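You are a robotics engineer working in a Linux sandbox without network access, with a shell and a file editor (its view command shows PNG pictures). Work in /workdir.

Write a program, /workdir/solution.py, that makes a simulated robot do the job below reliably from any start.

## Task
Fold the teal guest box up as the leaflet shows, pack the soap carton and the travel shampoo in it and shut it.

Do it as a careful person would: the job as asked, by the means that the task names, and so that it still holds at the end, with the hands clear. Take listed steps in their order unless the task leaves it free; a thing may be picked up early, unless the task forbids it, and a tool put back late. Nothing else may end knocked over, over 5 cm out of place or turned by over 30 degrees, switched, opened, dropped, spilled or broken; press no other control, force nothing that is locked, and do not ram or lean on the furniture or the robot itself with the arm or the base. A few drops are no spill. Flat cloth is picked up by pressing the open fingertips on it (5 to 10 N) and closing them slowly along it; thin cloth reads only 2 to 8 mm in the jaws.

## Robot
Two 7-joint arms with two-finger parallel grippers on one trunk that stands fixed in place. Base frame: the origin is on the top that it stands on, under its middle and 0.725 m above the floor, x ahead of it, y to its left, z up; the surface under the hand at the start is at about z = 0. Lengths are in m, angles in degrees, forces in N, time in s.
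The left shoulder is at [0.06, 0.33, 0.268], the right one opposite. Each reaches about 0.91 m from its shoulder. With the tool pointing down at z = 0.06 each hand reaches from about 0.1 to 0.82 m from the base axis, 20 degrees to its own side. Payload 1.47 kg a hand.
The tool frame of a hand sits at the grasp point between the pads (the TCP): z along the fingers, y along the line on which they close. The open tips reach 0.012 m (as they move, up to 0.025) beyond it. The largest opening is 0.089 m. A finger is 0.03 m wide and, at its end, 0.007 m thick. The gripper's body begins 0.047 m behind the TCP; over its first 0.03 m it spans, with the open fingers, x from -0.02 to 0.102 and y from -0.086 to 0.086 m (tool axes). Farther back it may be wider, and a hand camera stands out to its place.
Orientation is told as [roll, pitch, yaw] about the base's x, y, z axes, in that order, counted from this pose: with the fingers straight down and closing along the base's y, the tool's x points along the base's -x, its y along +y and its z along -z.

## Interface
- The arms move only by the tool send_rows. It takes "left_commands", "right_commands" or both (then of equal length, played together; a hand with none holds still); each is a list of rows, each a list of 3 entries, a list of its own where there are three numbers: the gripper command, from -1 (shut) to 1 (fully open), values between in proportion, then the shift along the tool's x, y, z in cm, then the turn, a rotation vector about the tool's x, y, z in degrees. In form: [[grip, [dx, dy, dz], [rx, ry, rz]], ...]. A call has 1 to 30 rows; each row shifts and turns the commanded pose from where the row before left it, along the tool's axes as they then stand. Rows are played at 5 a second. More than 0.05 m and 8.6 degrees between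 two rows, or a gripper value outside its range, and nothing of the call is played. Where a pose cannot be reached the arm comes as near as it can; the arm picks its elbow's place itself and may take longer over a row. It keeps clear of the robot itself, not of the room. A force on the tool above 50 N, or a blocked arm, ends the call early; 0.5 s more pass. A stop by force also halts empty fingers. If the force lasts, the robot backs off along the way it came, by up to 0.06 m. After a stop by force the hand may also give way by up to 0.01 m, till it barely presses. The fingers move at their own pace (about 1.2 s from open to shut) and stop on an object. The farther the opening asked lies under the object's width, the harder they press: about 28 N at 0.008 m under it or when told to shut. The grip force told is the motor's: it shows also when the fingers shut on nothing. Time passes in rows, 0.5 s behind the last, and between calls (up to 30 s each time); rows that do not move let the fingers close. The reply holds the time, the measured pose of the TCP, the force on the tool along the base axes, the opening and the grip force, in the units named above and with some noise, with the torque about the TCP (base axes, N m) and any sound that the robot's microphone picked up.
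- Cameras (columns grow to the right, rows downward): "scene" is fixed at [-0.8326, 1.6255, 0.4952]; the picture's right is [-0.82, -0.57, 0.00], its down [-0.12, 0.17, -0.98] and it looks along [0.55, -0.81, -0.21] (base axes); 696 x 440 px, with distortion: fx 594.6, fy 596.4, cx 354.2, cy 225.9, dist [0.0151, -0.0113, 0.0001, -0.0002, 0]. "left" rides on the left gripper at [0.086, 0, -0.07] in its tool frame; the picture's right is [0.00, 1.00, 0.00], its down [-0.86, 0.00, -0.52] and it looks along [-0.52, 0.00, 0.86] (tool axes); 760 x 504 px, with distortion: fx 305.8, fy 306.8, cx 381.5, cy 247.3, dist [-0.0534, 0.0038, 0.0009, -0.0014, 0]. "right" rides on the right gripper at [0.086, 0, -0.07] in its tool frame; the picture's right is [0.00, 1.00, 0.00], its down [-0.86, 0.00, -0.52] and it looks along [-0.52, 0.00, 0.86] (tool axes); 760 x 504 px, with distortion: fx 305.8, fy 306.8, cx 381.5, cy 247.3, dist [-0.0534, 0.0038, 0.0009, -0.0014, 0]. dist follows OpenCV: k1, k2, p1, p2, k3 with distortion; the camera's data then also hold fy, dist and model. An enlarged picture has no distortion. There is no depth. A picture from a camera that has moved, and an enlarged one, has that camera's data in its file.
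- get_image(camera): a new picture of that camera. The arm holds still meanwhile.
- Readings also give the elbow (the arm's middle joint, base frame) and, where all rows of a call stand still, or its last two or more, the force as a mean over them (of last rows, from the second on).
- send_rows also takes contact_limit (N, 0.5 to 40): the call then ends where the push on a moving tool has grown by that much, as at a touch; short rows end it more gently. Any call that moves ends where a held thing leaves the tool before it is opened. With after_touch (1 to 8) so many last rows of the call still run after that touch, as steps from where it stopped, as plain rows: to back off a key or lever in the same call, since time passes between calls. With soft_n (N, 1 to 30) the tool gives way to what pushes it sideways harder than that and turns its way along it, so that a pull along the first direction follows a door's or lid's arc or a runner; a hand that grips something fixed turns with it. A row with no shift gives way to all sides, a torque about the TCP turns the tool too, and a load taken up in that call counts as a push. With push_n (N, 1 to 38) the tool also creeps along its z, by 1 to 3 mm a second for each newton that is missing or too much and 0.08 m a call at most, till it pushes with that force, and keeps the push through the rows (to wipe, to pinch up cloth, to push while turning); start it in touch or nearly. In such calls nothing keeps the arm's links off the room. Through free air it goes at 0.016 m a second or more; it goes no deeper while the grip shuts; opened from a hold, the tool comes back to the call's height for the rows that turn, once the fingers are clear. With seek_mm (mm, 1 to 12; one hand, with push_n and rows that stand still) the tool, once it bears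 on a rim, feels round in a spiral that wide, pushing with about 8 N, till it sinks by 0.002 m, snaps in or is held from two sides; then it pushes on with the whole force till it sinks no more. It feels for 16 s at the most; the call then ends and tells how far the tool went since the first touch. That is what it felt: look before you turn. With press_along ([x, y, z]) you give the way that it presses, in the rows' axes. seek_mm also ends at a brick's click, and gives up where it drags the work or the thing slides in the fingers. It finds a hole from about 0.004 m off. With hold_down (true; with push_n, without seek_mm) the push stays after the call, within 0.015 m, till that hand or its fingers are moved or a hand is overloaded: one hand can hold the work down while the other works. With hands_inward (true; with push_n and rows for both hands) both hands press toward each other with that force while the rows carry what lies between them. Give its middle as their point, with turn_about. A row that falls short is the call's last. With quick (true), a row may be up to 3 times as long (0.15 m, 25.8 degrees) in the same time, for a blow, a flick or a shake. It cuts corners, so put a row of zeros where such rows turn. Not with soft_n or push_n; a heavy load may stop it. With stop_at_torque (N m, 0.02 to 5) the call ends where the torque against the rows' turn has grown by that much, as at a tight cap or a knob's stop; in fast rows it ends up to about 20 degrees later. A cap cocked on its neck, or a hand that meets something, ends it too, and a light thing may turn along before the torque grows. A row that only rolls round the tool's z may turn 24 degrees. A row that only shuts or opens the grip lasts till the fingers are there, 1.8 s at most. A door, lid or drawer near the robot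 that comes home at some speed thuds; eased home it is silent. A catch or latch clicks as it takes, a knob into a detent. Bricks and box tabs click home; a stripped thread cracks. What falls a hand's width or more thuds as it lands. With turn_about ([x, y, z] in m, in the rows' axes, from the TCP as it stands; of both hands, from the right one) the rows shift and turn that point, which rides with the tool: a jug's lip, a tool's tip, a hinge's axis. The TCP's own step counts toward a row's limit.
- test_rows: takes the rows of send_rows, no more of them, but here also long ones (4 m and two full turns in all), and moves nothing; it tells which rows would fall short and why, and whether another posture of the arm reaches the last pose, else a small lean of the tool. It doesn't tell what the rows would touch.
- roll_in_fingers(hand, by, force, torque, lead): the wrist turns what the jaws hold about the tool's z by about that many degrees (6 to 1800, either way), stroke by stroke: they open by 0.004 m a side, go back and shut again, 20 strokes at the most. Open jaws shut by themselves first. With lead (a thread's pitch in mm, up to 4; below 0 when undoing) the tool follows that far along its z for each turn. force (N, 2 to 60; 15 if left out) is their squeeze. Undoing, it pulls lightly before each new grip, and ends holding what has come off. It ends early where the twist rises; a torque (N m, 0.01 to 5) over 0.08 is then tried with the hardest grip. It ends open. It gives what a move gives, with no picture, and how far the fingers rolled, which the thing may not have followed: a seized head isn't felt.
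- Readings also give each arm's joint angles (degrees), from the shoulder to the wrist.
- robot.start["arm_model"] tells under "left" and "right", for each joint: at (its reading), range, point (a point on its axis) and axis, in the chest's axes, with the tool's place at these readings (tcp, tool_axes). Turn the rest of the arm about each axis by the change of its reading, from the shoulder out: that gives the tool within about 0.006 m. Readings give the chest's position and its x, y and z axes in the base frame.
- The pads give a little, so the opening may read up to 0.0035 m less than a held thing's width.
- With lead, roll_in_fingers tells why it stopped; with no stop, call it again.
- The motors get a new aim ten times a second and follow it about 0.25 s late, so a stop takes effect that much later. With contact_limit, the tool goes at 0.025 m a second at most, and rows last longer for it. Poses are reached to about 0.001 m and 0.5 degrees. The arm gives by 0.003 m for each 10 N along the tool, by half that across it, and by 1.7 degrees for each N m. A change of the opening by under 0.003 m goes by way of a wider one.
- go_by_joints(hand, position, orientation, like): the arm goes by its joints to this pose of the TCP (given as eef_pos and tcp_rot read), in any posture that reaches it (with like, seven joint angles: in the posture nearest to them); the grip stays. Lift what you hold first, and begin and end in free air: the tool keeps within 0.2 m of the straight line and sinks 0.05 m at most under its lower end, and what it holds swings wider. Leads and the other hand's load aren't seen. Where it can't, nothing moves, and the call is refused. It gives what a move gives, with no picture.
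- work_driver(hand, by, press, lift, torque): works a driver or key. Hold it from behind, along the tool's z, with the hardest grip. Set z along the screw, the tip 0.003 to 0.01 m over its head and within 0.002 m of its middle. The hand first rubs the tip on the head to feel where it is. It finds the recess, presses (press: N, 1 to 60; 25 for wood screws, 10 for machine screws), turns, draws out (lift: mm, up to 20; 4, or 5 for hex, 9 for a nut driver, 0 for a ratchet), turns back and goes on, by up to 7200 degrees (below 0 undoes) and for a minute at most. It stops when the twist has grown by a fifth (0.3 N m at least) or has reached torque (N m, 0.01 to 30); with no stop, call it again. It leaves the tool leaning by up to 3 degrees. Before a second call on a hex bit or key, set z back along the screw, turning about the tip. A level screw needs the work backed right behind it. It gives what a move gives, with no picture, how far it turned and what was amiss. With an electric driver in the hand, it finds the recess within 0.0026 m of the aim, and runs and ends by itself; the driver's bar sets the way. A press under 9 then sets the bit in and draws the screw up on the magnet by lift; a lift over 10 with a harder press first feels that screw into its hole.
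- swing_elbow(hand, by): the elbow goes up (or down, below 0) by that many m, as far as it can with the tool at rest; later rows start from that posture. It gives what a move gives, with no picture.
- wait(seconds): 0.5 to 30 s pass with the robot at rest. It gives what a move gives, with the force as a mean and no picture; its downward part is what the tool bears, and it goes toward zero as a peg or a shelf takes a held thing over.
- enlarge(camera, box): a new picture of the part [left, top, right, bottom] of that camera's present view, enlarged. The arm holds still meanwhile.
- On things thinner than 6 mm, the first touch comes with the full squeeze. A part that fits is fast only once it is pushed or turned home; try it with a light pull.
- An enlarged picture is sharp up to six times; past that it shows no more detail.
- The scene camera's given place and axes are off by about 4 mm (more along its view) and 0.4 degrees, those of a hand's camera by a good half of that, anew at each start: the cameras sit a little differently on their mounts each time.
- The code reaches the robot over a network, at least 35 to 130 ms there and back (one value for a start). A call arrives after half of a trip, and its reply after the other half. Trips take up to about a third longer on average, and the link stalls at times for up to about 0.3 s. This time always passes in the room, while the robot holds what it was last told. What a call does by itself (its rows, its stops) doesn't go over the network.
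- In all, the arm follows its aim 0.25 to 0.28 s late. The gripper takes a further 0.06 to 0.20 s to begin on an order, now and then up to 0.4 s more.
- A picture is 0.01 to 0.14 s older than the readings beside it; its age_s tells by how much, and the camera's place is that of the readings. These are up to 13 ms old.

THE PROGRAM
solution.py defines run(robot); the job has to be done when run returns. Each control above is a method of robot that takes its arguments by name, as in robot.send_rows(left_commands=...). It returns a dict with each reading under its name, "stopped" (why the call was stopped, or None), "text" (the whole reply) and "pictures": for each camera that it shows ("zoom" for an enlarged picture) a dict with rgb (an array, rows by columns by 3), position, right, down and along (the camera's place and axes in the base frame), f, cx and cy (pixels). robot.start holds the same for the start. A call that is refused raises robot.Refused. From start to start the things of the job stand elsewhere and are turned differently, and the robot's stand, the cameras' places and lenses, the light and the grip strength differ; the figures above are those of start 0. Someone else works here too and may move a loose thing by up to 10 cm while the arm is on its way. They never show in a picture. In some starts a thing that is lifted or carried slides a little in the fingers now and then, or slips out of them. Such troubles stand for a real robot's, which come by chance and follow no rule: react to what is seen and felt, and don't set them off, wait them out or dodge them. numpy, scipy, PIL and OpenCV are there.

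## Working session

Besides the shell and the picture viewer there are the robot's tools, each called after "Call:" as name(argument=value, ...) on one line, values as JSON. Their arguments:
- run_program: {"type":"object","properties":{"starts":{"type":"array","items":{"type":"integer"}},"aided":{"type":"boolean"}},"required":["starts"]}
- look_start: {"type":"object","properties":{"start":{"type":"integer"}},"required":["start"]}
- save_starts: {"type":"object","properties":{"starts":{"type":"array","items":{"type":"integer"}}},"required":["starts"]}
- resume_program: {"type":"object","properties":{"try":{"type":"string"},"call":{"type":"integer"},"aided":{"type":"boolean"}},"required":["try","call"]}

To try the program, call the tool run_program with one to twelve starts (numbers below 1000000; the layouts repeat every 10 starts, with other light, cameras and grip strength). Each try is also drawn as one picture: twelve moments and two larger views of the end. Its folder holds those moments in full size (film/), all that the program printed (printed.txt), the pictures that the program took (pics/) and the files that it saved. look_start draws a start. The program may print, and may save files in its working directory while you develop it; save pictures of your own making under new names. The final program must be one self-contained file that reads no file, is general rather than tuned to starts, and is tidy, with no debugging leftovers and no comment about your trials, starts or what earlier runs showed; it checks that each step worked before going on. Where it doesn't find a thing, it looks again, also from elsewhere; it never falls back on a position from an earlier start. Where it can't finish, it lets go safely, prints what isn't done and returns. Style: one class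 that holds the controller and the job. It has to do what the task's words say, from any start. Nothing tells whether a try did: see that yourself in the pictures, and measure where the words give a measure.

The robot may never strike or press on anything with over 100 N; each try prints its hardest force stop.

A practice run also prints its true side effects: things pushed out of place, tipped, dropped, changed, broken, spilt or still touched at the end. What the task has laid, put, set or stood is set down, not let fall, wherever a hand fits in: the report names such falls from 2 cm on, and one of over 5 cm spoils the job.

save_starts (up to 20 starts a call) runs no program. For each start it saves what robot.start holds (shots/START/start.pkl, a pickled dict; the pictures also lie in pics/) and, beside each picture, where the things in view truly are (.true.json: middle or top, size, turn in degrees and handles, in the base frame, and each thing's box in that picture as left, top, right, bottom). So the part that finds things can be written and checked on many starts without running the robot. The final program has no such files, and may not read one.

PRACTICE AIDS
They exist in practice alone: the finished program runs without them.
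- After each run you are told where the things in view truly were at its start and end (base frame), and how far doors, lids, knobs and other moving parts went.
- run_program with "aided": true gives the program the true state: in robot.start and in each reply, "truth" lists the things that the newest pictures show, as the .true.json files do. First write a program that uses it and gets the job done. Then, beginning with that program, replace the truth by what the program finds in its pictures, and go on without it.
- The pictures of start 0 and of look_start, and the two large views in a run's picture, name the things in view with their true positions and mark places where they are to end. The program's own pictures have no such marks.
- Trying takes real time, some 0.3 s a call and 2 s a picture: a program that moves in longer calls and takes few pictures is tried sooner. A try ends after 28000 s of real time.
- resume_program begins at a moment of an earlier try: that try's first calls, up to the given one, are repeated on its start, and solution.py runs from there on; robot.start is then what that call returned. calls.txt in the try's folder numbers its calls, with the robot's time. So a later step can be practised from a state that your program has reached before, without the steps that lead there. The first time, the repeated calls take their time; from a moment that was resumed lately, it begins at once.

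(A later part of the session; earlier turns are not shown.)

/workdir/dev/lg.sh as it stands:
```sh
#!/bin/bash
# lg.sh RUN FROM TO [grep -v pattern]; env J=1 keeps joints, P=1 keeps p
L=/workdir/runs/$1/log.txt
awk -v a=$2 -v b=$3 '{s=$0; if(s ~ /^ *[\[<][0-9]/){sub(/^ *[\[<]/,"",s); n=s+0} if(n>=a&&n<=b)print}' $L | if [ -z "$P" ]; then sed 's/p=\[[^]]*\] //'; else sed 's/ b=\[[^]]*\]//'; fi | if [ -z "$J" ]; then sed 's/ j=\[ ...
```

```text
truly, at the end (base frame, m): teal guest box middle [0.268, 0.117, 0.001], turned 176.0 degrees; teal guest box lid middle [0.268, 0.11, 0.057], turned to 97.8 degrees (shut 90.0, open 0.0); teal guest box front wall middle [0.273, 0.176, 0.03], turned to 87.6 degrees (shut 90.0, open 0.0); teal guest box tuck flap middle [0.273, 0.17, 0.029], turned to 81.1 degrees (shut 90.0, open 0.0); teal guest box back wall middle [0.264, 0.055, 0.03], turned to 84.3 degrees (shut 90.0, open 0.0); teal guest box left wall top middle [0.357, 0.11, 0.059], turned to 88.5 degrees (shut 90.0, open 0.0); teal guest box right wall top middle [0.18, 0.123, 0.059], turned to 87.0 degrees (shut 90.0, open 0.0); teal guest box left lid wing middle [0.35, 0.104, 0.035], turned to 91.3 degrees (shut 90.0, open 0.0); teal guest box left back ear middle [0.354, 0.074, 0.031], turned to 89.5 degrees (shut 90.0, open 0.0); teal guest box right back ear middle [0.177, 0.088, 0.031], turned to 89.5 degrees (shut 90.0, open 0.0); teal guest box left inner wall middle [0.354, 0.11, 0.031], turned to 90.8 degrees (shut 90.0, open 0.0); teal guest box right front ear middle [0.183, 0.157, 0.03], turned to 89.5 degrees (shut 90.0, open 0.0); teal guest box right inner wall middle [0.183, 0.123, 0.031], turned to 92.2 degrees (shut 90.0, open 0.0); teal guest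 box left outer wall middle [0.359, 0.109, 0.03], turned to 89.5 degrees (shut 90.0, open 0.0); teal guest box right outer wall middle [0.178, 0.124, 0.03], turned to 89.5 degrees (shut 90.0, open 0.0)
truly, parts that move: teal guest box left front ear turns from 90 (shut) to 0 (open) degrees: -0 at the start, -40.7 to 172 on the way, 89.5 at the end; teal guest box front wall turns from 90 (shut) to 0 (open) degrees: 0 at the start, 0 to 154.6 on the way, 87.6 at the end; teal guest box left wall top turns from 90 (shut) to 0 (open) degrees: -0 at the start, -3.5 to 100.2 on the way, 88.5 at the end; teal guest box left outer wall turns from 90 (shut) to 0 (open) degrees: 0 at the start, 0 to 92.5 on the way, 89.5 at the end; teal guest box left inner wall turns from 90 (shut) to 0 (open) degrees: -0 at the start, -0.5 to 94.9 on the way, 90.8 at the end; teal guest box right front ear turns from 90 (shut) to 0 (open) degrees: -0 at the start, -40.7 to 166.5 on the way, 89.5 at the end; teal guest box left back ear turns from 90 (shut) to 0 (open) degrees: -0 at the start, -0 to 164.3 on the way, 89.5 at the end; teal guest box back wall turns from 90 (shut) to 0 (open) degrees: -0 at the start, -0.4 to 90.1 on the way, 84.3 at the end
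[243 453s] press_rim<press_home<lock_side l p=[0.2 61.4 O=[-1  0  4] j=[ 17 -11  31 155  11  35 128]  heard: click, click
[253 481s] stroke_down<roll_side<lock_side r p=[ 0 ] w=6.4 O=[1 0 3] j=[  7  -2  40 157   3  25  44]  heard: click, click
The box is folded, packed and shut.

start 208: the program ran to its end; ended at 835 s after 473 calls; force stops 0; side effects: none; picture: runs/043_start208/film.png
truly, at the start (base frame, m): teal guest box middle [0.112, -0.145, 0.001], turned -95.0 degrees; soap carton middle [0.235, 0.243, 0.012], turned -8.0 degrees; teal guest box inside top [0.116, -0.146, 0.002], turned -95.0 degrees; travel shampoo middle [0.197, -0.367, 0.011], turned 52.0 degrees; leaflet middle [0.514, -0.021, 0.133], turned -83.0 degrees; teal guest box left lid wing middle [0.296, -0.057, 0.001], turned to 0.0 degrees (shut 90.0, open 0.0); teal guest box tuck flap middle [0.368, -0.169, 0.001], turned to -0.0 degrees (shut 90.0, open 0.0); teal guest box lid middle [0.285, -0.161, 0.001], turned to -0.0 degrees (shut 90.0, open 0.0); teal guest box left back ear middle [0.208, -0.039, 0.001], turned to 0.0 degrees (shut 90.0, open 0.0); teal guest box back wall middle [0.199, -0.153, 0.001], turned to -0.0 degrees (shut 90.0, open 0.0); teal guest box right lid wing middle [0.277, -0.265, 0.001], turned to 0.0 degrees (shut 90.0, open 0.0); teal guest box left wall top middle [0.125, 0.006, 0.001], turned to 0.0 degrees (shut 90.0, open 0.0); teal guest box left inner wall middle [0.128, 0.036, 0.001], turned to 0.0 degrees (shut 90.0, open 0.0); teal guest box left outer wall middle [0.123, -0.026, 0.001], turned to -0.0 degrees (shut 90.0, open 0.0)
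truly, at the end (base frame, m): teal guest box middle [0.27, -0.113, 0.001], turned 4.0 degrees; teal guest box lid middle [0.269, -0.11, 0.057], turned to 94.1 degrees (shut 90.0, open 0.0); teal guest box front wall middle [0.274, -0.173, 0.03], turned to 87.5 degrees (shut 90.0, open 0.0); teal guest box tuck flap middle [0.274, -0.168, 0.029], turned to 85.1 degrees (shut 90.0, open 0.0); teal guest box left wall top middle [0.181, -0.12, 0.059], turned to 87.1 degrees (shut 90.0, open 0.0); teal guest box back wall middle [0.265, -0.054, 0.03], turned to 87.9 degrees (shut 90.0, open 0.0); teal guest box right wall top middle [0.358, -0.107, 0.059], turned to 86.7 degrees (shut 90.0, open 0.0); teal guest box left lid wing middle [0.187, -0.117, 0.035], turned to 90.6 degrees (shut 90.0, open 0.0); teal guest box right lid wing middle [0.351, -0.105, 0.035], turned to 90.6 degrees (shut 90.0, open 0.0); teal guest box left inner wall middle [0.184, -0.119, 0.031], turned to 92.2 degrees (shut 90.0, open 0.0); teal guest box right inner wall middle [0.355, -0.107, 0.031], turned to 92.5 degrees (shut 90.0, open 0.0); teal guest box right back ear middle [0.356, -0.073, 0.029], turned to 89.5 degrees (shut 90.0, open 0.0); teal guest box left outer wall middle [0.179, -0.12, 0.03], turned to 89.5 degrees (shut 90.0, open 0.0); teal guest box right outer wall middle [0.36, -0.107, 0.03], turned to 89.5 degrees (shut 90.0, open 0.0); leaflet middle [0.514, -0.021, 0.133], turned -83.0 degrees
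truly, parts that move: teal guest box left lid wing turns from 90 (shut) to 0 (open) degrees: 0 at the start, 0 to 172 on the way, 90.6 at the end; teal guest box tuck flap turns from 90 (shut) to 0 (open) degrees: -0 at the start, -1.8 to 108.3 on the way, 85.1 at the end; teal guest box lid turns from 90 (shut) to 0 (open) degrees: -0 at the start, -49.4 to 94.1 on the way, 94.1 at the end; teal guest box left back ear turns from 90 (shut) to 0 (open) degrees: 0 at the start, 0 to 161.9 on the way, 89.5 at the end; teal guest box back wall turns from 90 (shut) to 0 (open) degrees: -0 at the start, -0.3 to 89.1 on the way, 87.9 at the end; teal guest box right lid wing turns from 90 (shut) to 0 (open) degrees: 0 at the start, 0 to 172 on the way, 90.6 at the end; teal guest box left wall top turns from 90 (shut) to 0 (open) degrees: 0 at the start, -3.5 to 97.7 on the way, 87.1 at the end; teal guest box left inner wall turns from 90 (shut) to 0 (open) degrees: 0 at the start, 0 to 118 on the way, 92.2 at the end
Looking again: the soap has slipped from the fingers.
Looking again: the left arm finds no way.
[336 595s] press_home<lock_side<lock_walls r p=[ 0 2.8, 16.6] w=61.6 j=[ 12 -17  34 160  17  36 121]  heard: click, click
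[347 623s] stroke_down<roll_side<lock_side l p=[0.  7.8, 24.6] w=6.3 j=[-26   5  75 152 -11  27  60]  heard: click, click
The box is folded, packed and shut.

start 209: the program ran to its end; ended at 922 s after 511 calls; force stops 2, the hardest at 50 N; side effects: none; picture: runs/043_start209/film.png
truly, at the start (base frame, m): teal guest box middle [0.213, 0.253, 0.001], turned 62.0 degrees; soap carton middle [0.031, -0.117, 0.012], turned -87.0 degrees; teal guest box inside top [0.21, 0.255, 0.002], turned 62.0 degrees; teal guest box right inner wall middle [0.299, 0.414, 0.001], turned to 0.0 degrees (shut 90.0, open 0.0); teal guest box right wall top middle [0.285, 0.387, 0.001], turned to 0.0 degrees (shut 90.0, open 0.0); teal guest box right outer wall middle [0.27, 0.359, 0.001], turned to -0.0 degrees (shut 90.0, open 0.0); teal guest box right front ear middle [0.343, 0.313, 0.001], turned to -0.0 degrees (shut 90.0, open 0.0); teal guest box right back ear middle [0.191, 0.395, 0.001], turned to 0.0 degrees (shut 90.0, open 0.0); teal guest box left front ear middle [0.235, 0.112, 0.001], turned to -0.0 degrees (shut 90.0, open 0.0); teal guest box front wall middle [0.29, 0.212, 0.001], turned to 0.0 degrees (shut 90.0, open 0.0); teal guest box right lid wing middle [0.107, 0.428, 0.001], turned to 0.0 degrees (shut 90.0, open 0.0); teal guest box left outer wall middle [0.157, 0.148, 0.001], turned to -0.0 degrees (shut 90.0, open 0.0); teal guest box left wall top middle [0.142, 0.12, 0.001], turned to 0.0 degrees (shut 90.0, open 0.0); teal guest box left inner wall middle [0.127, 0.093, 0.001], turned to 0.0 degrees (shut 90.0, open 0.0); teal guest box back wall middle [0.136, 0.295, 0.001], turned to -0.0 degrees (shut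 90.0, open 0.0)
truly, at the end (base frame, m): teal guest box middle [0.314, 0.031, 0.001], turned 90.0 degrees; soap carton middle [0.182, 0.525, 0.012], turned 90.0 degrees; teal guest box inside top [0.31, 0.031, 0.002], turned 90.0 degrees; travel shampoo middle [0.007, 0.611, 0.011], turned 127.0 degrees; teal guest box left inner wall middle [0.313, -0.121, 0.055], turned to 15.6 degrees (shut 90.0, open 0.0); teal guest box right inner wall middle [0.315, 0.184, 0.059], turned to -34.2 degrees (shut 90.0, open 0.0); teal guest box right back ear middle [0.253, 0.122, 0.039], turned to 84.8 degrees (shut 90.0, open 0.0); teal guest box right wall top middle [0.315, 0.173, 0.031], turned to 72.2 degrees (shut 90.0, open 0.0); teal guest box left wall top middle [0.313, -0.114, 0.025], turned to 39.8 degrees (shut 90.0, open 0.0); teal guest box right front ear middle [0.355, 0.122, 0.034], turned to 84.7 degrees (shut 90.0, open 0.0); teal guest box left back ear middle [0.252, -0.06, 0.039], turned to 83.4 degrees (shut 90.0, open 0.0); teal guest box right outer wall middle [0.315, 0.148, 0.015], turned to 28.1 degrees (shut 90.0, open 0.0); teal guest box left front ear middle [0.354, -0.059, 0.034], turned to 85.6 degrees (shut 90.0, open 0.0); teal guest box left outer wall middle [0.313, -0.086, 0.012], turned to 22.3 degrees (shut 90.0, open 0.0); teal guest box right lid wing middle [0.154, 0.137, 0.047], turned to 0.2 degrees (shut 90.0, open 0.0); teal guest box left lid wing middle [0.153, -0.072, 0.047], turned to 0.2 degrees (shut 90.0, open 0.0)
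truly, parts that move: teal guest box right inner wall turns from 90 (shut) to 0 (open) degrees: 0 at the start, -137.1 to 137.6 on the way, -34.2 at the end; teal guest box right wall top turns from 90 (shut) to 0 (open) degrees: 0 at the start, -3.6 to 139.6 on the way, 72.2 at the end; teal guest box right outer wall turns from 90 (shut) to 0 (open) degrees: -0 at the start, -3.2 to 92.5 on the way, 28.1 at the end; teal guest box right front ear turns from 90 (shut) to 0 (open) degrees: -0 at the start, -39.7 to 167.6 on the way, 84.7 at the end; teal guest box right back ear turns from 90 (shut) to 0 (open) degrees: 0 at the start, 0 to 161.8 on the way, 84.8 at the end; teal guest box left front ear turns from 90 (shut) to 0 (open) degrees: -0 at the start, -39.7 to 168.5 on the way, 85.6 at the end; teal guest box front wall turns from 90 (shut) to 0 (open) degrees: 0 at the start, 0 to 154.2 on the way, 75.2 at the end; teal guest box right lid wing turns from 90 (shut) to 0 (open) degrees: 0 at the start, 0 to 0.4 on the way, 0.2 at the end
Looking again: the left arm finds no way.
[60 99s] drag<raise_a_handle<repeat r p=[0.276 0.2 3: the arm would meet the other arm; short by 0.005 m and 0.0 degrees)
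[62 102s] drag<raise_a_handle<repeat r p=[0.276 0. 1: the arm would meet the other arm; short by 0.005 m and 0.0 degrees)
[69 108s] touch_down<drag<raise_a_handle r p=[0.27 1: the arm would meet the other arm; short by 0.004 m and 0.0 degrees)
[70 109s] drag<raise_a_handle<repeat r p=[0.275 0. 1: the arm would meet the other arm; short by 0.005 m and 0.0 degrees)
[71 111s] rise<drag<raise_a_handle r p=[0.277 0.21 29] row 3 (left hand): the force on the tool passed its limit at 50 N 
[96 146s] drag<raise_a_handle<repeat l p=[0.182 0. 85] row 6 (left hand): the force on the tool passed its limit at 50 N 
Looking again: the box does not look as it should.
Looking again: the fingers caught on the rim.
Looking again: the box does not look as it should.
Looking again: the box does not look as it should.
Looking again: the box does not look as it should.
Stopped: the side walls do not lock. Not done: set up and lock the walls; pack the soap and the shampoo; crease the lid's flaps; shut the lid.

start 211: the program ran to its end; ended at 716 s after 407 calls; force stops 2, the hardest at 50 N; side effects: none; picture: runs/043_start211/film.png
truly, at the start (base frame, m): teal guest box middle [0.199, 0.208, 0.001], turned 73.0 degrees; soap carton middle [0.16, -0.071, 0.012], turned 161.0 degrees; teal guest box inside top [0.195, 0.209, 0.002], turned 73.0 degrees; travel shampoo middle [0.102, 0.669, 0.011], turned 112.0 degrees; teal guest box left front ear middle [0.246, 0.074, 0.001], turned to -0.0 degrees (shut 90.0, open 0.0); teal guest box front wall middle [0.282, 0.182, 0.001], turned to 0.0 degrees (shut 90.0, open 0.0); teal guest box right front ear middle [0.315, 0.292, 0.001], turned to -0.0 degrees (shut 90.0, open 0.0)
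truly, at the end (base frame, m): teal guest box middle [0.27, 0.115, 0.001], turned 176.0 degrees; teal guest box lid middle [0.27, 0.111, 0.057], turned to 94.8 degrees (shut 90.0, open 0.0); teal guest box front wall middle [0.275, 0.175, 0.03], turned to 87.5 degrees (shut 90.0, open 0.0); teal guest box tuck flap middle [0.275, 0.17, 0.029], turned to 84.3 degrees (shut 90.0, open 0.0); teal guest box back wall middle [0.266, 0.056, 0.03], turned to 87.2 degrees (shut 90.0, open 0.0); teal guest box right wall top middle [0.182, 0.122, 0.059], turned to 87.3 degrees (shut 90.0, open 0.0); teal guest box left wall top middle [0.359, 0.109, 0.059], turned to 87.6 degrees (shut 90.0, open 0.0); teal guest box left lid wing middle [0.352, 0.106, 0.035], turned to 90.1 degrees (shut 90.0, open 0.0); teal guest box right inner wall middle [0.185, 0.122, 0.031], turned to 92.0 degrees (shut 90.0, open 0.0); teal guest box left back ear middle [0.356, 0.075, 0.03], turned to 89.5 degrees (shut 90.0, open 0.0); teal guest box left inner wall middle [0.356, 0.109, 0.031], turned to 91.7 degrees (shut 90.0, open 0.0); teal guest box right front ear middle [0.185, 0.156, 0.03], turned to 89.5 degrees (shut 90.0, open 0.0); teal guest box right outer wall middle [0.18, 0.122, 0.03], turned to 89.5 degrees (shut 90.0, open 0.0); teal guest box left outer wall middle [0.361, 0.108, 0.03], turned to 89.5 degrees (shut 90.0, open 0.0)
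truly, parts that move: teal guest box left front ear turns from 90 (shut) to 0 (open) degrees: -0 at the start, -50.8 to 170 on the way, 89.5 at the end; teal guest box front wall turns from 90 (shut) to 0 (open) degrees: 0 at the start, 0 to 157.3 on the way, 87.5 at the end; teal guest box right front ear turns from 90 (shut) to 0 (open) degrees: -0 at the start, -50.8 to 168.7 on the way, 89.5 at the end; teal guest box left inner wall turns from 90 (shut) to 0 (open) degrees: 0 at the start, 0 to 104.7 on the way, 91.7 at the end; teal guest box left wall top turns from 90 (shut) to 0 (open) degrees: 0 at the start, -3.4 to 87.9 on the way, 87.6 at the end; teal guest box left outer wall turns from 90 (shut) to 0 (open) degrees: -0 at the start, -0 to 90.5 on the way, 89.5 at the end; teal guest box left back ear turns from 90 (shut) to 0 (open) degrees: 0 at the start, 0 to 160.4 on the way, 89.5 at the end; teal guest box right outer wall turns from 90 (shut) to 0 (open) degrees: -0 at the start, -0 to 92.3 on the way, 89.5 at the end
[227 369s] crease_rim<repeat<crease_side_flaps r p 36] row 2 (left hand): the force on the tool passed its limit at 50 N 
[230 374s] crease_rim<repeat<crease_side_flaps r p 38] row 7 (left hand): the force on the tool passed its limit at 50 N 
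[266 458s] press_rim<press_home<lock_side l p=[0.2 1.9, 15.8] w=61.5 j=[ 21 -14  22 158  10  35 123]  heard: click, click
[285 498s] press_rim<press_home<lock_side r p=[ 0.  w=62.6 O=[1 1 2] j=[-30 -26  82 148  40  44 111]  heard: click, click
Looking again: the box does not look as it should.
The box is folded, packed and shut.

start 219: the program ran to its end; ended at 846 s after 490 calls; force stops 2, the hardest at 50 N; side effects: none; picture: runs/043_start219/film.png
truly, at the start (base frame, m): teal guest box middle [0.213, 0.253, 0.001], turned 62.0 degrees; soap carton middle [0.031, -0.117, 0.012], turned -87.0 degrees; teal guest box inside top [0.21, 0.255, 0.002], turned 62.0 degrees; travel shampoo middle [0.007, 0.611, 0.011], turned 127.0 degrees; teal guest box left front ear middle [0.235, 0.112, 0.001], turned to -0.0 degrees (shut 90.0, open 0.0); teal guest box front wall middle [0.29, 0.212, 0.001], turned to 0.0 degrees (shut 90.0, open 0.0); teal guest box right lid wing middle [0.108, 0.428, 0.001], turned to 0.0 degrees (shut 90.0, open 0.0); teal guest box left outer wall middle [0.157, 0.148, 0.001], turned to -0.0 degrees (shut 90.0, open 0.0); teal guest box left wall top middle [0.142, 0.12, 0.001], turned to 0.0 degrees (shut 90.0, open 0.0); teal guest box left inner wall middle [0.127, 0.093, 0.001], turned to 0.0 degrees (shut 90.0, open 0.0); teal guest box right back ear middle [0.192, 0.395, 0.001], turned to 0.0 degrees (shut 90.0, open 0.0); teal guest box right front ear middle [0.343, 0.313, 0.001], turned to -0.0 degrees (shut 90.0, open 0.0); teal guest box right inner wall middle [0.299, 0.414, 0.001], turned to 0.0 degrees (shut 90.0, open 0.0); teal guest box right wall top middle [0.285, 0.387, 0.001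], turned to 0.0 degrees (shut 90.0, open 0.0); teal guest box right outer wall middle [0.27, 0.359, 0.001], turned to -0.0 degrees (shut 90.0, open 0.0)
truly, at the end (base frame, m): teal guest box middle [0.286, 0.016, 0.001], turned 85.0 degrees; soap carton middle [0.181, 0.525, 0.012], turned 90.0 degrees; teal guest box inside top [0.282, 0.016, 0.002], turned 85.0 degrees; travel shampoo middle [0.007, 0.611, 0.011], turned 127.0 degrees; teal guest box right lid wing middle [0.193, 0.128, 0.102], turned to 0.2 degrees (shut 90.0, open 0.0); teal guest box right wall top middle [0.294, 0.104, 0.059], turned to 88.6 degrees (shut 90.0, open 0.0); teal guest box left inner wall middle [0.274, -0.134, 0.056], turned to -22.0 degrees (shut 90.0, open 0.0); teal guest box left lid wing middle [0.176, -0.08, 0.102], turned to 0.2 degrees (shut 90.0, open 0.0); teal guest box lid middle [0.186, 0.024, 0.101], turned to -39.3 degrees (shut 90.0, open 0.0); teal guest box right outer wall middle [0.294, 0.106, 0.03], turned to 89.5 degrees (shut 90.0, open 0.0); teal guest box right inner wall middle [0.294, 0.101, 0.031], turned to 90.9 degrees (shut 90.0, open 0.0); teal guest box right back ear middle [0.26, 0.107, 0.03], turned to 89.5 degrees (shut 90.0, open 0.0); teal guest box left wall top middle [0.274, -0.128, 0.026], turned to 75.5 degrees (shut 90.0, open 0.0); teal guest box right front ear middle [0.328, 0.101, 0.03], turned to 89.5 degrees (shut 90.0, open 0.0); teal guest box tuck flap middle [0.129, 0.029, 0.162], turned to -1.2 degrees (shut 90.0, open 0.0); teal guest box left front ear middle [0.313, -0.077, 0.03], turned to 86.1 degrees (shut 90.0, open 0.0)
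truly, parts that move: teal guest box left front ear turns from 90 (shut) to 0 (open) degrees: -0 at the start, -48.8 to 169 on the way, 86.1 at the end; teal guest box front wall turns from 90 (shut) to 0 (open) degrees: 0 at the start, 0 to 155.9 on the way, 86.7 at the end; teal guest box right lid wing turns from 90 (shut) to 0 (open) degrees: 0 at the start, 0 to 0.3 on the way, 0.2 at the end; teal guest box left outer wall turns from 90 (shut) to 0 (open) degrees: -0 at the start, -0 to 90.4 on the way, 22.5 at the end; teal guest box left wall top turns from 90 (shut) to 0 (open) degrees: 0 at the start, -67.5 to 142.6 on the way, 75.5 at the end; teal guest box left inner wall turns from 90 (shut) to 0 (open) degrees: 0 at the start, -140 to 138.5 on the way, -22 at the end; teal guest box right back ear turns from 90 (shut) to 0 (open) degrees: 0 at the start, 0 to 162.3 on the way, 89.5 at the end; teal guest box right front ear turns from 90 (shut) to 0 (open) degrees: -0 at the start, -48.8 to 171.3 on the way, 89.5 at the end
Looking again: the left arm finds no way.
[55 93s] touch_down<drag<raise_a_handle r p=[0.275 2: the arm would meet the other arm; short by 0.003 m and 0.0 degrees)
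[56 94s] drag<raise_a_handle<repeat r p=[0.275 0.2 1: the arm would meet the other arm; short by 0.005 m and 0.0 degrees)
[63 100s] touch_down<drag<raise_a_handle r p=[0.27 3: the arm would meet the other arm; short by 0.004 m and 0.0 degrees)
[64 101s] drag<raise_a_handle<repeat r p=[0.276 0. 1: the arm would meet the other arm; short by 0.005 m and 0.0 degrees)
[65 103s] rise<drag<raise_a_handle r p=[0.278 0.21 35] row 3 (left hand): the force on the tool passed its limit at 50 N 
[89 136s] drag<raise_a_handle<repeat l p=[0.18  0. 86] row 5 (left hand): the force on the tool passed its limit at 50 N 
[322 557s] press_rim<press_home<lock_side l p=[0.2 2.6, 12.4] w=61.2 j=[ 13 -15  32 158  14  35 122]  heard: click, click
Looking again: the box does not look as it should.
Looking again: the right arm finds no way.
Looking again: the right arm finds no way.
Looking again: the right arm finds no way.
Looking again: the right arm finds no way.
Stopped: the side walls do not lock. Not done: set up and lock the walls; pack the soap and the shampoo; crease the lid's flaps; shut the lid.
```

```bash
cd /workdir; cp -r dev/src dev/src_043; grep MISHAP runs/043_start*/log.txt | cut -c10-120; P=1 J=1 W=210 dev/lg.sh 043_start209 20 100 "<way\|<item" | cut -c1-210
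```

```text
start202/log.txt:   <63> MISHAP the box does not look as it should
start203/log.txt:   <26> MISHAP a finger came down on the soap
start203/log.txt:   <55> MISHAP the left arm did not get where it was sent
start203/log.txt:   <387> MISHAP the soap has slipped from the fingers
start203/log.txt:   <475> MISHAP the box does not look as it should
start205/log.txt:   <23> MISHAP the right arm did not get where it was sent
start205/log.txt:   <361> MISHAP the box does not look as it should
start205/log.txt:   <389> MISHAP the fingers caught on the rim
start206/log.txt:   <466> MISHAP the box does not look as it should
start208/log.txt:   <29> MISHAP the soap has slipped from the fingers
start208/log.txt:   <54> MISHAP the left arm finds no way
start209/log.txt:   <36> MISHAP the left arm finds no way
start209/log.txt:   <326> MISHAP the box does not look as it should
start209/log.txt:   <354> MISHAP the fingers caught on the rim
start209/log.txt:   <411> MISHAP the box does not look as it should
start209/log.txt:   <469> MISHAP the box does not look as it should
start209/log.txt:   <497> MISHAP the box does not look as it should
start211/log.txt:   <352> MISHAP the box does not look as it should
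start219/log.txt:   <31> MISHAP the left arm finds no way
start219/log.txt:   <337> MISHAP the box does not look as it should
start219/log.txt:   <372> MISHAP the right arm finds no way
start219/log.txt:   <407> MISHAP the right arm finds no way
start219/log.txt:   <441> MISHAP the right arm finds no way
start219/log.txt:   <477> MISHAP the right arm finds no way
20 travel<survey r p=[0.369 -0.15 0.33] e=[-0.6 -0.1 -0.5]/0 F=[-0.4,-0.3,0.5] w=88.7 j=[-20 -32 38 120 19 86 37] 
 <21> survey: box=[0.213,0.253,0.001] yaw=62.0 tilt=0
 <22> survey: box=[0.213,0.253,0.001] yaw=62.0 tilt=0
 (22) survey err -0.1 -0.3 -0.3 soap:[-2 0] shampoo:[1 -1] 
 <22> DONE find the box,the soap and the shampoo
23 travel<park<make_room r p=[0.289 -0.342 0.121] e=[-0.9 2.7 1.]/0 F=[-0.1,-0.1,-0.6] w=88.7 j=[-16 -46 14 170 12 56 -13] 
 <test left [0.029 -0.117 0.091] every row is in reach
 <test left [0.029 -0.117 0.011] every row is in reach
 <test left [0.031 -0.138 0.084] left hand would fall short: row 1 (row 1: the arm would meet the other arm; short by 0.063 m and 14.0 degrees; no clear posture reaches the last pose from here; it does with the
 <pick soap left -1 0
27 travel<pick<move_away l p=[0.028 -0.116 0.092] e=[-1. 1.3 1.2]/0 F=[0.0,0.1,-0.4] w=77.9 j=[29 14 66 131 -18 44 21] 
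 <28> check_item<pick: box=[0.213,0.253,0.001] yaw=62.0 tilt=0
29 pick<move_away l p=[0.031 -0.117 0.057] e=[0.6 0.1 1.2]/0 F=[0.3,-0.2,0.0] w=77.9 j=[35 20 58 132 -26 41 26] 
30 pick<move_away l p=[0.03 -0.118 0.011] e=[-0.4 -0.8 0.4]/0 F=[-1.0,0.3,-0.5] w=77.9 j=[43 27 49 131 -35 36 32] 
31 set_gap<pick<move_away l p=[0.03 -0.118 0.011] e=[-0.9 -0.3 -0.4]/0 F=[-0.3,0.0,-0.9] w=52.1 j=[42 26 51 132 -34 36 31] 
32 pick<move_away l p=[0.032 -0.118 0.061] e=[1.6 -0.4 -0.3]/0 F=[0.0,-0.1,-0.4] w=52.1 j=[34 18 60 132 -23 42 23] 
33 by_joints<true_up<rise l p=[0.03 -0.118 0.061] e=[-0.2 -0.5 0.5]/0 F=[-0.9,0.4,-0.9] w=52.1 j=[34 18 60 131 -23 42 23] 
 <route left [0.001]
 <refused left [0.182 0.525 0.061] it found no way there; nothing moved
35 by_joints<travel<bring_over l p=[0.29 0.3 0.2] e=[0.2 -0.2 -0.]/0 F=[0.1,0.0,0.0] w=52.1 j=[7 -51 0 158 0 73 7] 
 <refused left [0.182 0.525 0.061] it found no way there; nothing moved
 <36> MISHAP the left arm finds no way
37 travel<bring_over<put_aside l p=[0.181 0.526 0.201] e=[-1. 1.4 1.]/0 F=[-0.6,0.8,-0.5] w=52.1 j=[-40 -54 -14 157 -12 75 44] 
38 touch_down<put_aside<hands_off l p=[0.182 0.525 0.053] e=[-0. 0.4 1.5]/0 F=[-0.2,-0.3,-0.8] w=52.1 j=[-42 -36 -22 175 -20 41 46] 
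39 touch_down<put_aside<hands_off l p=[0.182 0.525 0.009] e=[0.3 0.5 2.1]/0 F=[0.0,-1.0,-0.3] w=52.1 j=[-42 -22 -24 176 -21 25 46] row 9 (left hand): touch
40 set_gap<release<put_aside l p=[0.182 0.525 0.01] e=[-0.4 -0.1 1.]/0 F=[0.5,0.6,-0.7] w=58.4 j=[-42 -22 -24 177 -21 25 46] 
41 rise<release<put_aside l p=[0.18 0.524 0.099] e=[-2.3 -0.8 -1.2]/0 F=[-0.6,-0.2,0.2] w=58.4 j=[-42 -46 -19 172 -17 54 45] 
42 by_joints<true_up<rise l p=[0.182 0.525 0.1] e=[0.5 0.2 -0.2]/0 F=[-0.6,-0.3,0.0] w=58.4 j=[-42 -46 -19 171 -17 54 45] 
 <43> release: box=[0.213,0.253,0.001] yaw=62.0 tilt=0
 (43) ok 110/121(121) err -0.2 -0.1 -0.2 {'box','soap'}
44 travel<survey r p=[0.3 -0.16 0.237] e=[0. -0.5 -3.1]/0 F=[0.0,0.2,-0.3] w=88.7 j=[-5 -44 32 144 22 76 13] 
45 travel<survey l p=[0.298 0.16 0.242] e=[-1.5 0.5 1.9]/0 F=[1.1,-0.2,0.3] w=89.0 j=[18 -38 14 145 9 72 26] 
 <46> survey: box=[0.213,0.253,0.001] yaw=62.0 tilt=0
 <47> survey: box=[0.213,0.253,0.001] yaw=62.0 tilt=0
48 by_joints<true_up<rise r p=[0.3 -0.161 0.24] e=[-0.2 -0.5 -0.1]/0 F=[0.2,-0.4,-0.3] w=88.7 j=[-5 -44 32 144 22 76 13] 
 <route right [0.001]
49 by_joints<travel<survey r p=[0.29 -0.14 0.239] e=[-0. 0.4 -0.6]/0 F=[0.0,-0.1,-0.3] w=88.7 j=[-3 -44 34 143 23 76 107] 
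50 travel<survey r p=[0.292 -0.14 0.21] e=[1.8 0.3 0.2]/0 F=[-0.3,0.6,0.5] w=88.7 j=[-3 -42 36 147 24 71 107] 
51 by_joints<true_up<rise l p=[0.3 0.159 0.24] e=[-0. -0.5 -0.1]/0 F=[-0.4,-0.2,0.2] w=89.0 j=[18 -38 14 145 9 72 26] 
52 travel<survey l p=[0.29 0.139 0.211] e=[-0.3 -0.6 0.7]/0 F=[0.2,0.0,-0.9] w=89.0 j=[-2 -42 35 147 24 71 107] 
 <53> survey: box=[0.213,0.253,0.001] yaw=62.0 tilt=0
 <54> survey: box=[0.213,0.253,0.001] yaw=62.0 tilt=0
 <find_box [np.float64(0.95),np.float64(0.95)]
 (54) survey err -0.1 -0.4 -0.3 soap:[0 -1] shampoo:[1 -1] 
 <54> DONE clear the work place
55 travel<park<make_room l p=[0.292 0.343 0.121] e=[1.6 -1.9 0.8]/0 F=[-0.1,-0.2,-0.5] w=89.0 j=[4 -45 -8 170 -6 55 2] 
56 by_joints<true_up<rise r p=[0.29 -0.14 0.21] e=[0.2 -0. 0.2]/0 F=[0.4,-0.4,-0.7] w=88.7 j=[-3 -43 36 147 25 71 107] 
57 travel<drag<raise_a_handle r p=[0.278 0.218 0.099] e=[2.6 -1.1 -3.2]/1 F=[-0.2,-10.4,2.1] w=88.7 O=[0 11 -2] j=[27 42 53 96 -38 60 137] 
 <refused right [0.275 0.2196 0.1019] it found no way there; nothing moved
 <59> check_box<drag: box=[0.213,0.253,0.001] yaw=62.0 tilt=0
 (59) ok 156/160(160) err -0.1 0.1 -0.3 
60 drag<raise_a_handle r p=[0.276 0.22 0.014] e=[1.1 0. 1.8]/0 F=[-0.7,0.1,0.2] w=88.7 j=[31 50 46 96 -44 54 140] right hand out of reach,approached as far as the arm can: row 3 (row 3: the arm would meet the o
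61 touch_down<drag<raise_a_handle r p=[0.276 0.22 0.012] e=[1.3 -0.1 14.7]/0 F=[-0.2,-0.2,0.2] w=88.7 j=[31 50 46 96 -44 54 140] 
62 drag<raise_a_handle r p=[0.276 0.22 0.012] e=[17.8 65.9 19.6]/0 F=[-0.2,-0.3,0.6] w=88.7 j=[31 50 46 96 -44 54 140] right hand out of reach,approached as far as the arm can: row 1 (row 1: the arm would meet 
63 rise<drag<raise_a_handle r p=[0.276 0.214 0.116] e=[17.2 60.2 16.1]/0 F=[0.6,-5.0,-2.3] w=88.7 O=[0 6 4] j=[26 40 54 95 -36 63 136] 
64 by_joints<true_up<rise r p=[0.258 0.153 0.1] e=[-0.2 -0.5 0.1]/0 F=[-0.8,-0.8,-0.1] w=88.7 j=[30 23 41 114 -19 50 126] 
 <65> drag: box=[0.213,0.253,0.001] yaw=62.0 tilt=0
 (65) ok 149/152(169) err 0.3 -0.0 -0.3 
66 travel<drag<raise_a_handle r p=[0.276 0.219 0.101] e=[0.9 -0.9 -0.7]/1 F=[-3.0,-15.7,3.5] w=88.7 O=[2 14 -2] j=[38 34 37 97 -24 56 129] 
 <67> check_box<drag: box=[0.213,0.253,0.001] yaw=62.0 tilt=0
 (67) ok 159/163(163) err -0.1 0.0 -0.3 
68 drag<raise_a_handle r p=[0.275 0.222 0.017] e=[-0.3 1.6 5.2]/0 F=[-0.3,-0.3,-1.6] w=88.7 j=[42 43 33 97 -30 49 132] 
69 touch_down<drag<raise_a_handle r p=[0.275 0.222 0.017] e=[-0.3 1.6 20.]/0 F=[0.3,-0.8,0.4] w=88.7 j=[42 43 33 97 -30 49 132] right hand out of reach,approached as far as the arm can: row 1 (row 1: the arm wo
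70 drag<raise_a_handle r p=[0.275 0.222 0.017] e=[16.2 67.6 25.]/0 F=[-0.7,-0.6,0.0] w=88.7 j=[42 43 33 97 -30 49 132] right hand out of reach,approached as far as the arm can: row 1 (row 1: the arm would meet 
71 rise<drag<raise_a_handle r p=[0.277 0.218 0.086] e=[18.4 63.6 -14.2]/1 F=[-0.2,0.5,0.9] w=88.7 j=[39 35 35 97 -24 54 129] row 3 (left hand): the force on the tool passed its limit at 50 N 
 <72> drag: box=[0.213,0.253,0.001] yaw=62.0 tilt=0
 (72) ok 145/149(160) err -1.3 -0.2 -0.3 
73 travel<drag<raise_a_handle r p=[0.273 0.216 0.096] e=[-0.8 -3. -6.]/1 F=[0.7,-5.7,-4.6] w=88.7 O=[-2 7 6] j=[40 35 35 96 -23 57 128] 
74 by_joints<true_up<travel r p=[0.274 0.217 0.101] e=[-0.1 -1.4 -1.]/0 F=[-0.7,-4.1,-3.5] w=88.7 O=[1 5 2] j=[39 34 36 96 -23 57 128] 
 <75> check_box<drag: box=[0.213,0.253,0.001] yaw=62.0 tilt=0
 (75) ok 155/159(161) err -0.1 -0.0 -0.3 
76 drag<raise_a_handle r p=[0.273 0.22 0.013] e=[-1. 1.4 0.8]/0 F=[0.2,0.5,-1.4] w=88.7 j=[43 43 30 97 -28 48 131] 
77 touch_down<drag<raise_a_handle r p=[0.274 0.218 0.002] e=[-0.5 -0.3 5.2]/0 F=[0.6,0.3,0.2] w=88.7 j=[44 44 30 98 -28 46 131] row 5 (right hand): touch
78 drag<raise_a_handle r p=[0.259 0.154 0.002] e=[1.3 1.7 4.3]/1 F=[1.4,1.9,5.3] w=89.0 j=[38 34 30 116 -28 37 132] 
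79 rise<drag<raise_a_handle r p=[0.259 0.151 0.1] e=[1.1 -1.3 0.3]/0 F=[0.0,-0.2,-1.0] w=88.7 j=[34 22 37 114 -17 50 124] 
80 by_joints<true_up<rise r p=[0.258 0.153 0.101] e=[0.3 0.7 0.7]/0 F=[0.7,-0.4,-1.1] w=88.7 j=[34 22 36 114 -17 50 125] 
 <81> drag: box=[0.209,0.214,0.001] yaw=59.0 tilt=0
 (81) ok 153/158(163) err -0.2 -0.3 -0.1 
82 travel<drag<raise_a_handle r p=[0.266 0.203 0.103] e=[-0.1 0.6 0.8]/0 F=[0.5,0.2,-0.1] w=88.7 j=[40 31 34 100 -20 55 127] 
 <83> check_box<drag: box=[0.209,0.214,0.001] yaw=59.0 tilt=0
 (83) ok 167/174(172) err -0.4 -0.2 -0.1 
84 drag<raise_a_handle r p=[0.266 0.203 0.009] e=[-0.1 0.3 -2.8]/0 F=[0.5,0.5,-0.6] w=88.7 j=[44 40 28 103 -26 44 130] 
85 touch_down<drag<raise_a_handle r p=[0.267 0.203 0.002] e=[0.5 0.5 5.3]/0 F=[-0.3,-1.2,0.6] w=88.7 j=[44 40 28 102 -26 44 131] row 5 (right hand): touch
86 drag<raise_a_handle r p=[0.239 0.089 0.002] e=[1. 2.2 4.3]/1 F=[-1.3,3.9,5.3] w=89.0 j=[35 23 30 131 -24 30 129] 
87 rise<drag<raise_a_handle r p=[0.237 0.084 0.103] e=[-0.9 -3.4 2.6]/0 F=[0.4,0.5,-0.2] w=88.8 j=[29 7 38 130 -6 44 117] 
88 by_joints<true_up<rise r p=[0.238 0.087 0.1] e=[0.3 0.1 0.1]/0 F=[0.5,0.4,0.3] w=88.8 j=[29 8 38 130 -8 44 117] 
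 <89> drag: box=[0.203,0.152,0.001] yaw=54.0 tilt=0
 (89) ok 153/158(149) err 0.1 -0.1 0.3 
 <route right [0.001]
90 by_joints<travel<park r p=[0.29 -0.25 0.12] e=[-0.1 0.3 -0.4]/0 F=[-0.5,-0.1,0.2] w=88.8 j=[-7 -45 28 167 24 57 90] 
91 by_joints<true_up<rise l p=[0.29 0.345 0.12] e=[0.3 0.2 -0.2]/0 F=[0.1,-0.4,0.0] w=88.9 j=[3 -46 -8 170 -7 55 2] 
92 travel<drag<raise_a_handle l p=[0.188 0.137 0.1] e=[0.1 -1.3 -1.5]/0 F=[0.9,0.6,0.0] w=88.9 j=[28 -47 34 170 30 56 79] 
 <93> check_box<drag: box=[0.203,0.152,0.001] yaw=54.0 tilt=0
 (93) ok 118/123(121) err -0.2 -0.9 0.3 
94 drag<raise_a_handle l p=[0.186 0.139 0.012] e=[-1. 0.4 -0.1]/0 F=[0.1,-0.6,0.2] w=88.9 j=[30 -21 37 176 32 24 81] 
95 touch_down<drag<raise_a_handle l p=[0.188 0.139 0.002] e=[0.5 -0. 5.1]/0 F=[0.4,-0.3,1.5] w=88.9 j=[29 -16 38 176 32 20 81] row 5 (left hand): touch
96 drag<raise_a_handle l p=[0.182 0.124 0.002] e=[24.2 59.2 4.7]/0 F=[-0.4,-0.4,3.0] w=88.8 j=[28 -14 41 174 29 20 85] row 6 (left hand): the force on the tool passed its limit at 50 N 
97 rise<drag<raise_a_handle l p=[0.182 0.128 0.099] e=[-0.3 3.5 -1.1]/0 F=[-0.3,0.6,-0.3] w=88.6 j=[32 -44 32 170 27 53 83] 
98 by_joints<true_up<rise l p=[0.182 0.124 0.1] e=[0.1 0. -0.2]/0 F=[0.1,-0.1,0.2] w=88.6 j=[32 -43 32 169 27 54 84] 
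 <99> drag: box=[0.199,0.143,0.001] yaw=54.0 tilt=0
 (99) ok 114/117(142) err -0.4 -0.5 0.2 
100 travel<park<make_room l p=[0.29 0.249 0.117] e=[0.1 -0.8 -2.7]/0 F=[0.4,0.6,-0.4] w=88.6 j=[0 -42 21 168 17 54 96] 
```

```bash
cd /workdir; ls dev dev/src runs | head -80; wc -l dev/src/*
```

```text
dev:
ang.py
base.py
build.py
cam.py
e.py
ed.py
fake.py
kin.py
lg.sh
lib.py
lid.sh
mk.sh
off.py
sheet.py
src
src_033
src_033b
src_034
src_036
src_037
src_039
src_040
src_041
src_043
src_pre41
v

dev/src:
00_head.py
10_arms.py
20_card.py
25_see.py
30_look.py
40_flat.py
50_walls.py
60_items.py
70_lid.py
80_job.py
90_dbg.py

runs:
002_start3
003_start3
004_start1
005_start1
006_start1
007_start1
008_start1
009_start1
010_start1
011_start1
012_start1
013_start1
014_start5
015_start0
015_start4
015_start6
015_start9
016_start15
016_start25
016_start35
016_start5
017_start1
018_start1
019_start1
020_start1
021_start1
021_start11
021_start21
021_start31
021_start41
021_start51
022_start1
023_start1
024_start1
025_start1
026_start1
027_start1
028_start1
   222 dev/src/00_head.py
   374 dev/src/10_arms.py
    51 dev/src/20_card.py
   345 dev/src/25_see.py
    63 dev/src/30_look.py
   329 dev/src/40_flat.py
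   135 dev/src/50_walls.py
   154 dev/src/60_items.py
   140 dev/src/70_lid.py
    65 dev/src/80_job.py
    80 dev/src/90_dbg.py
  1958 total
```

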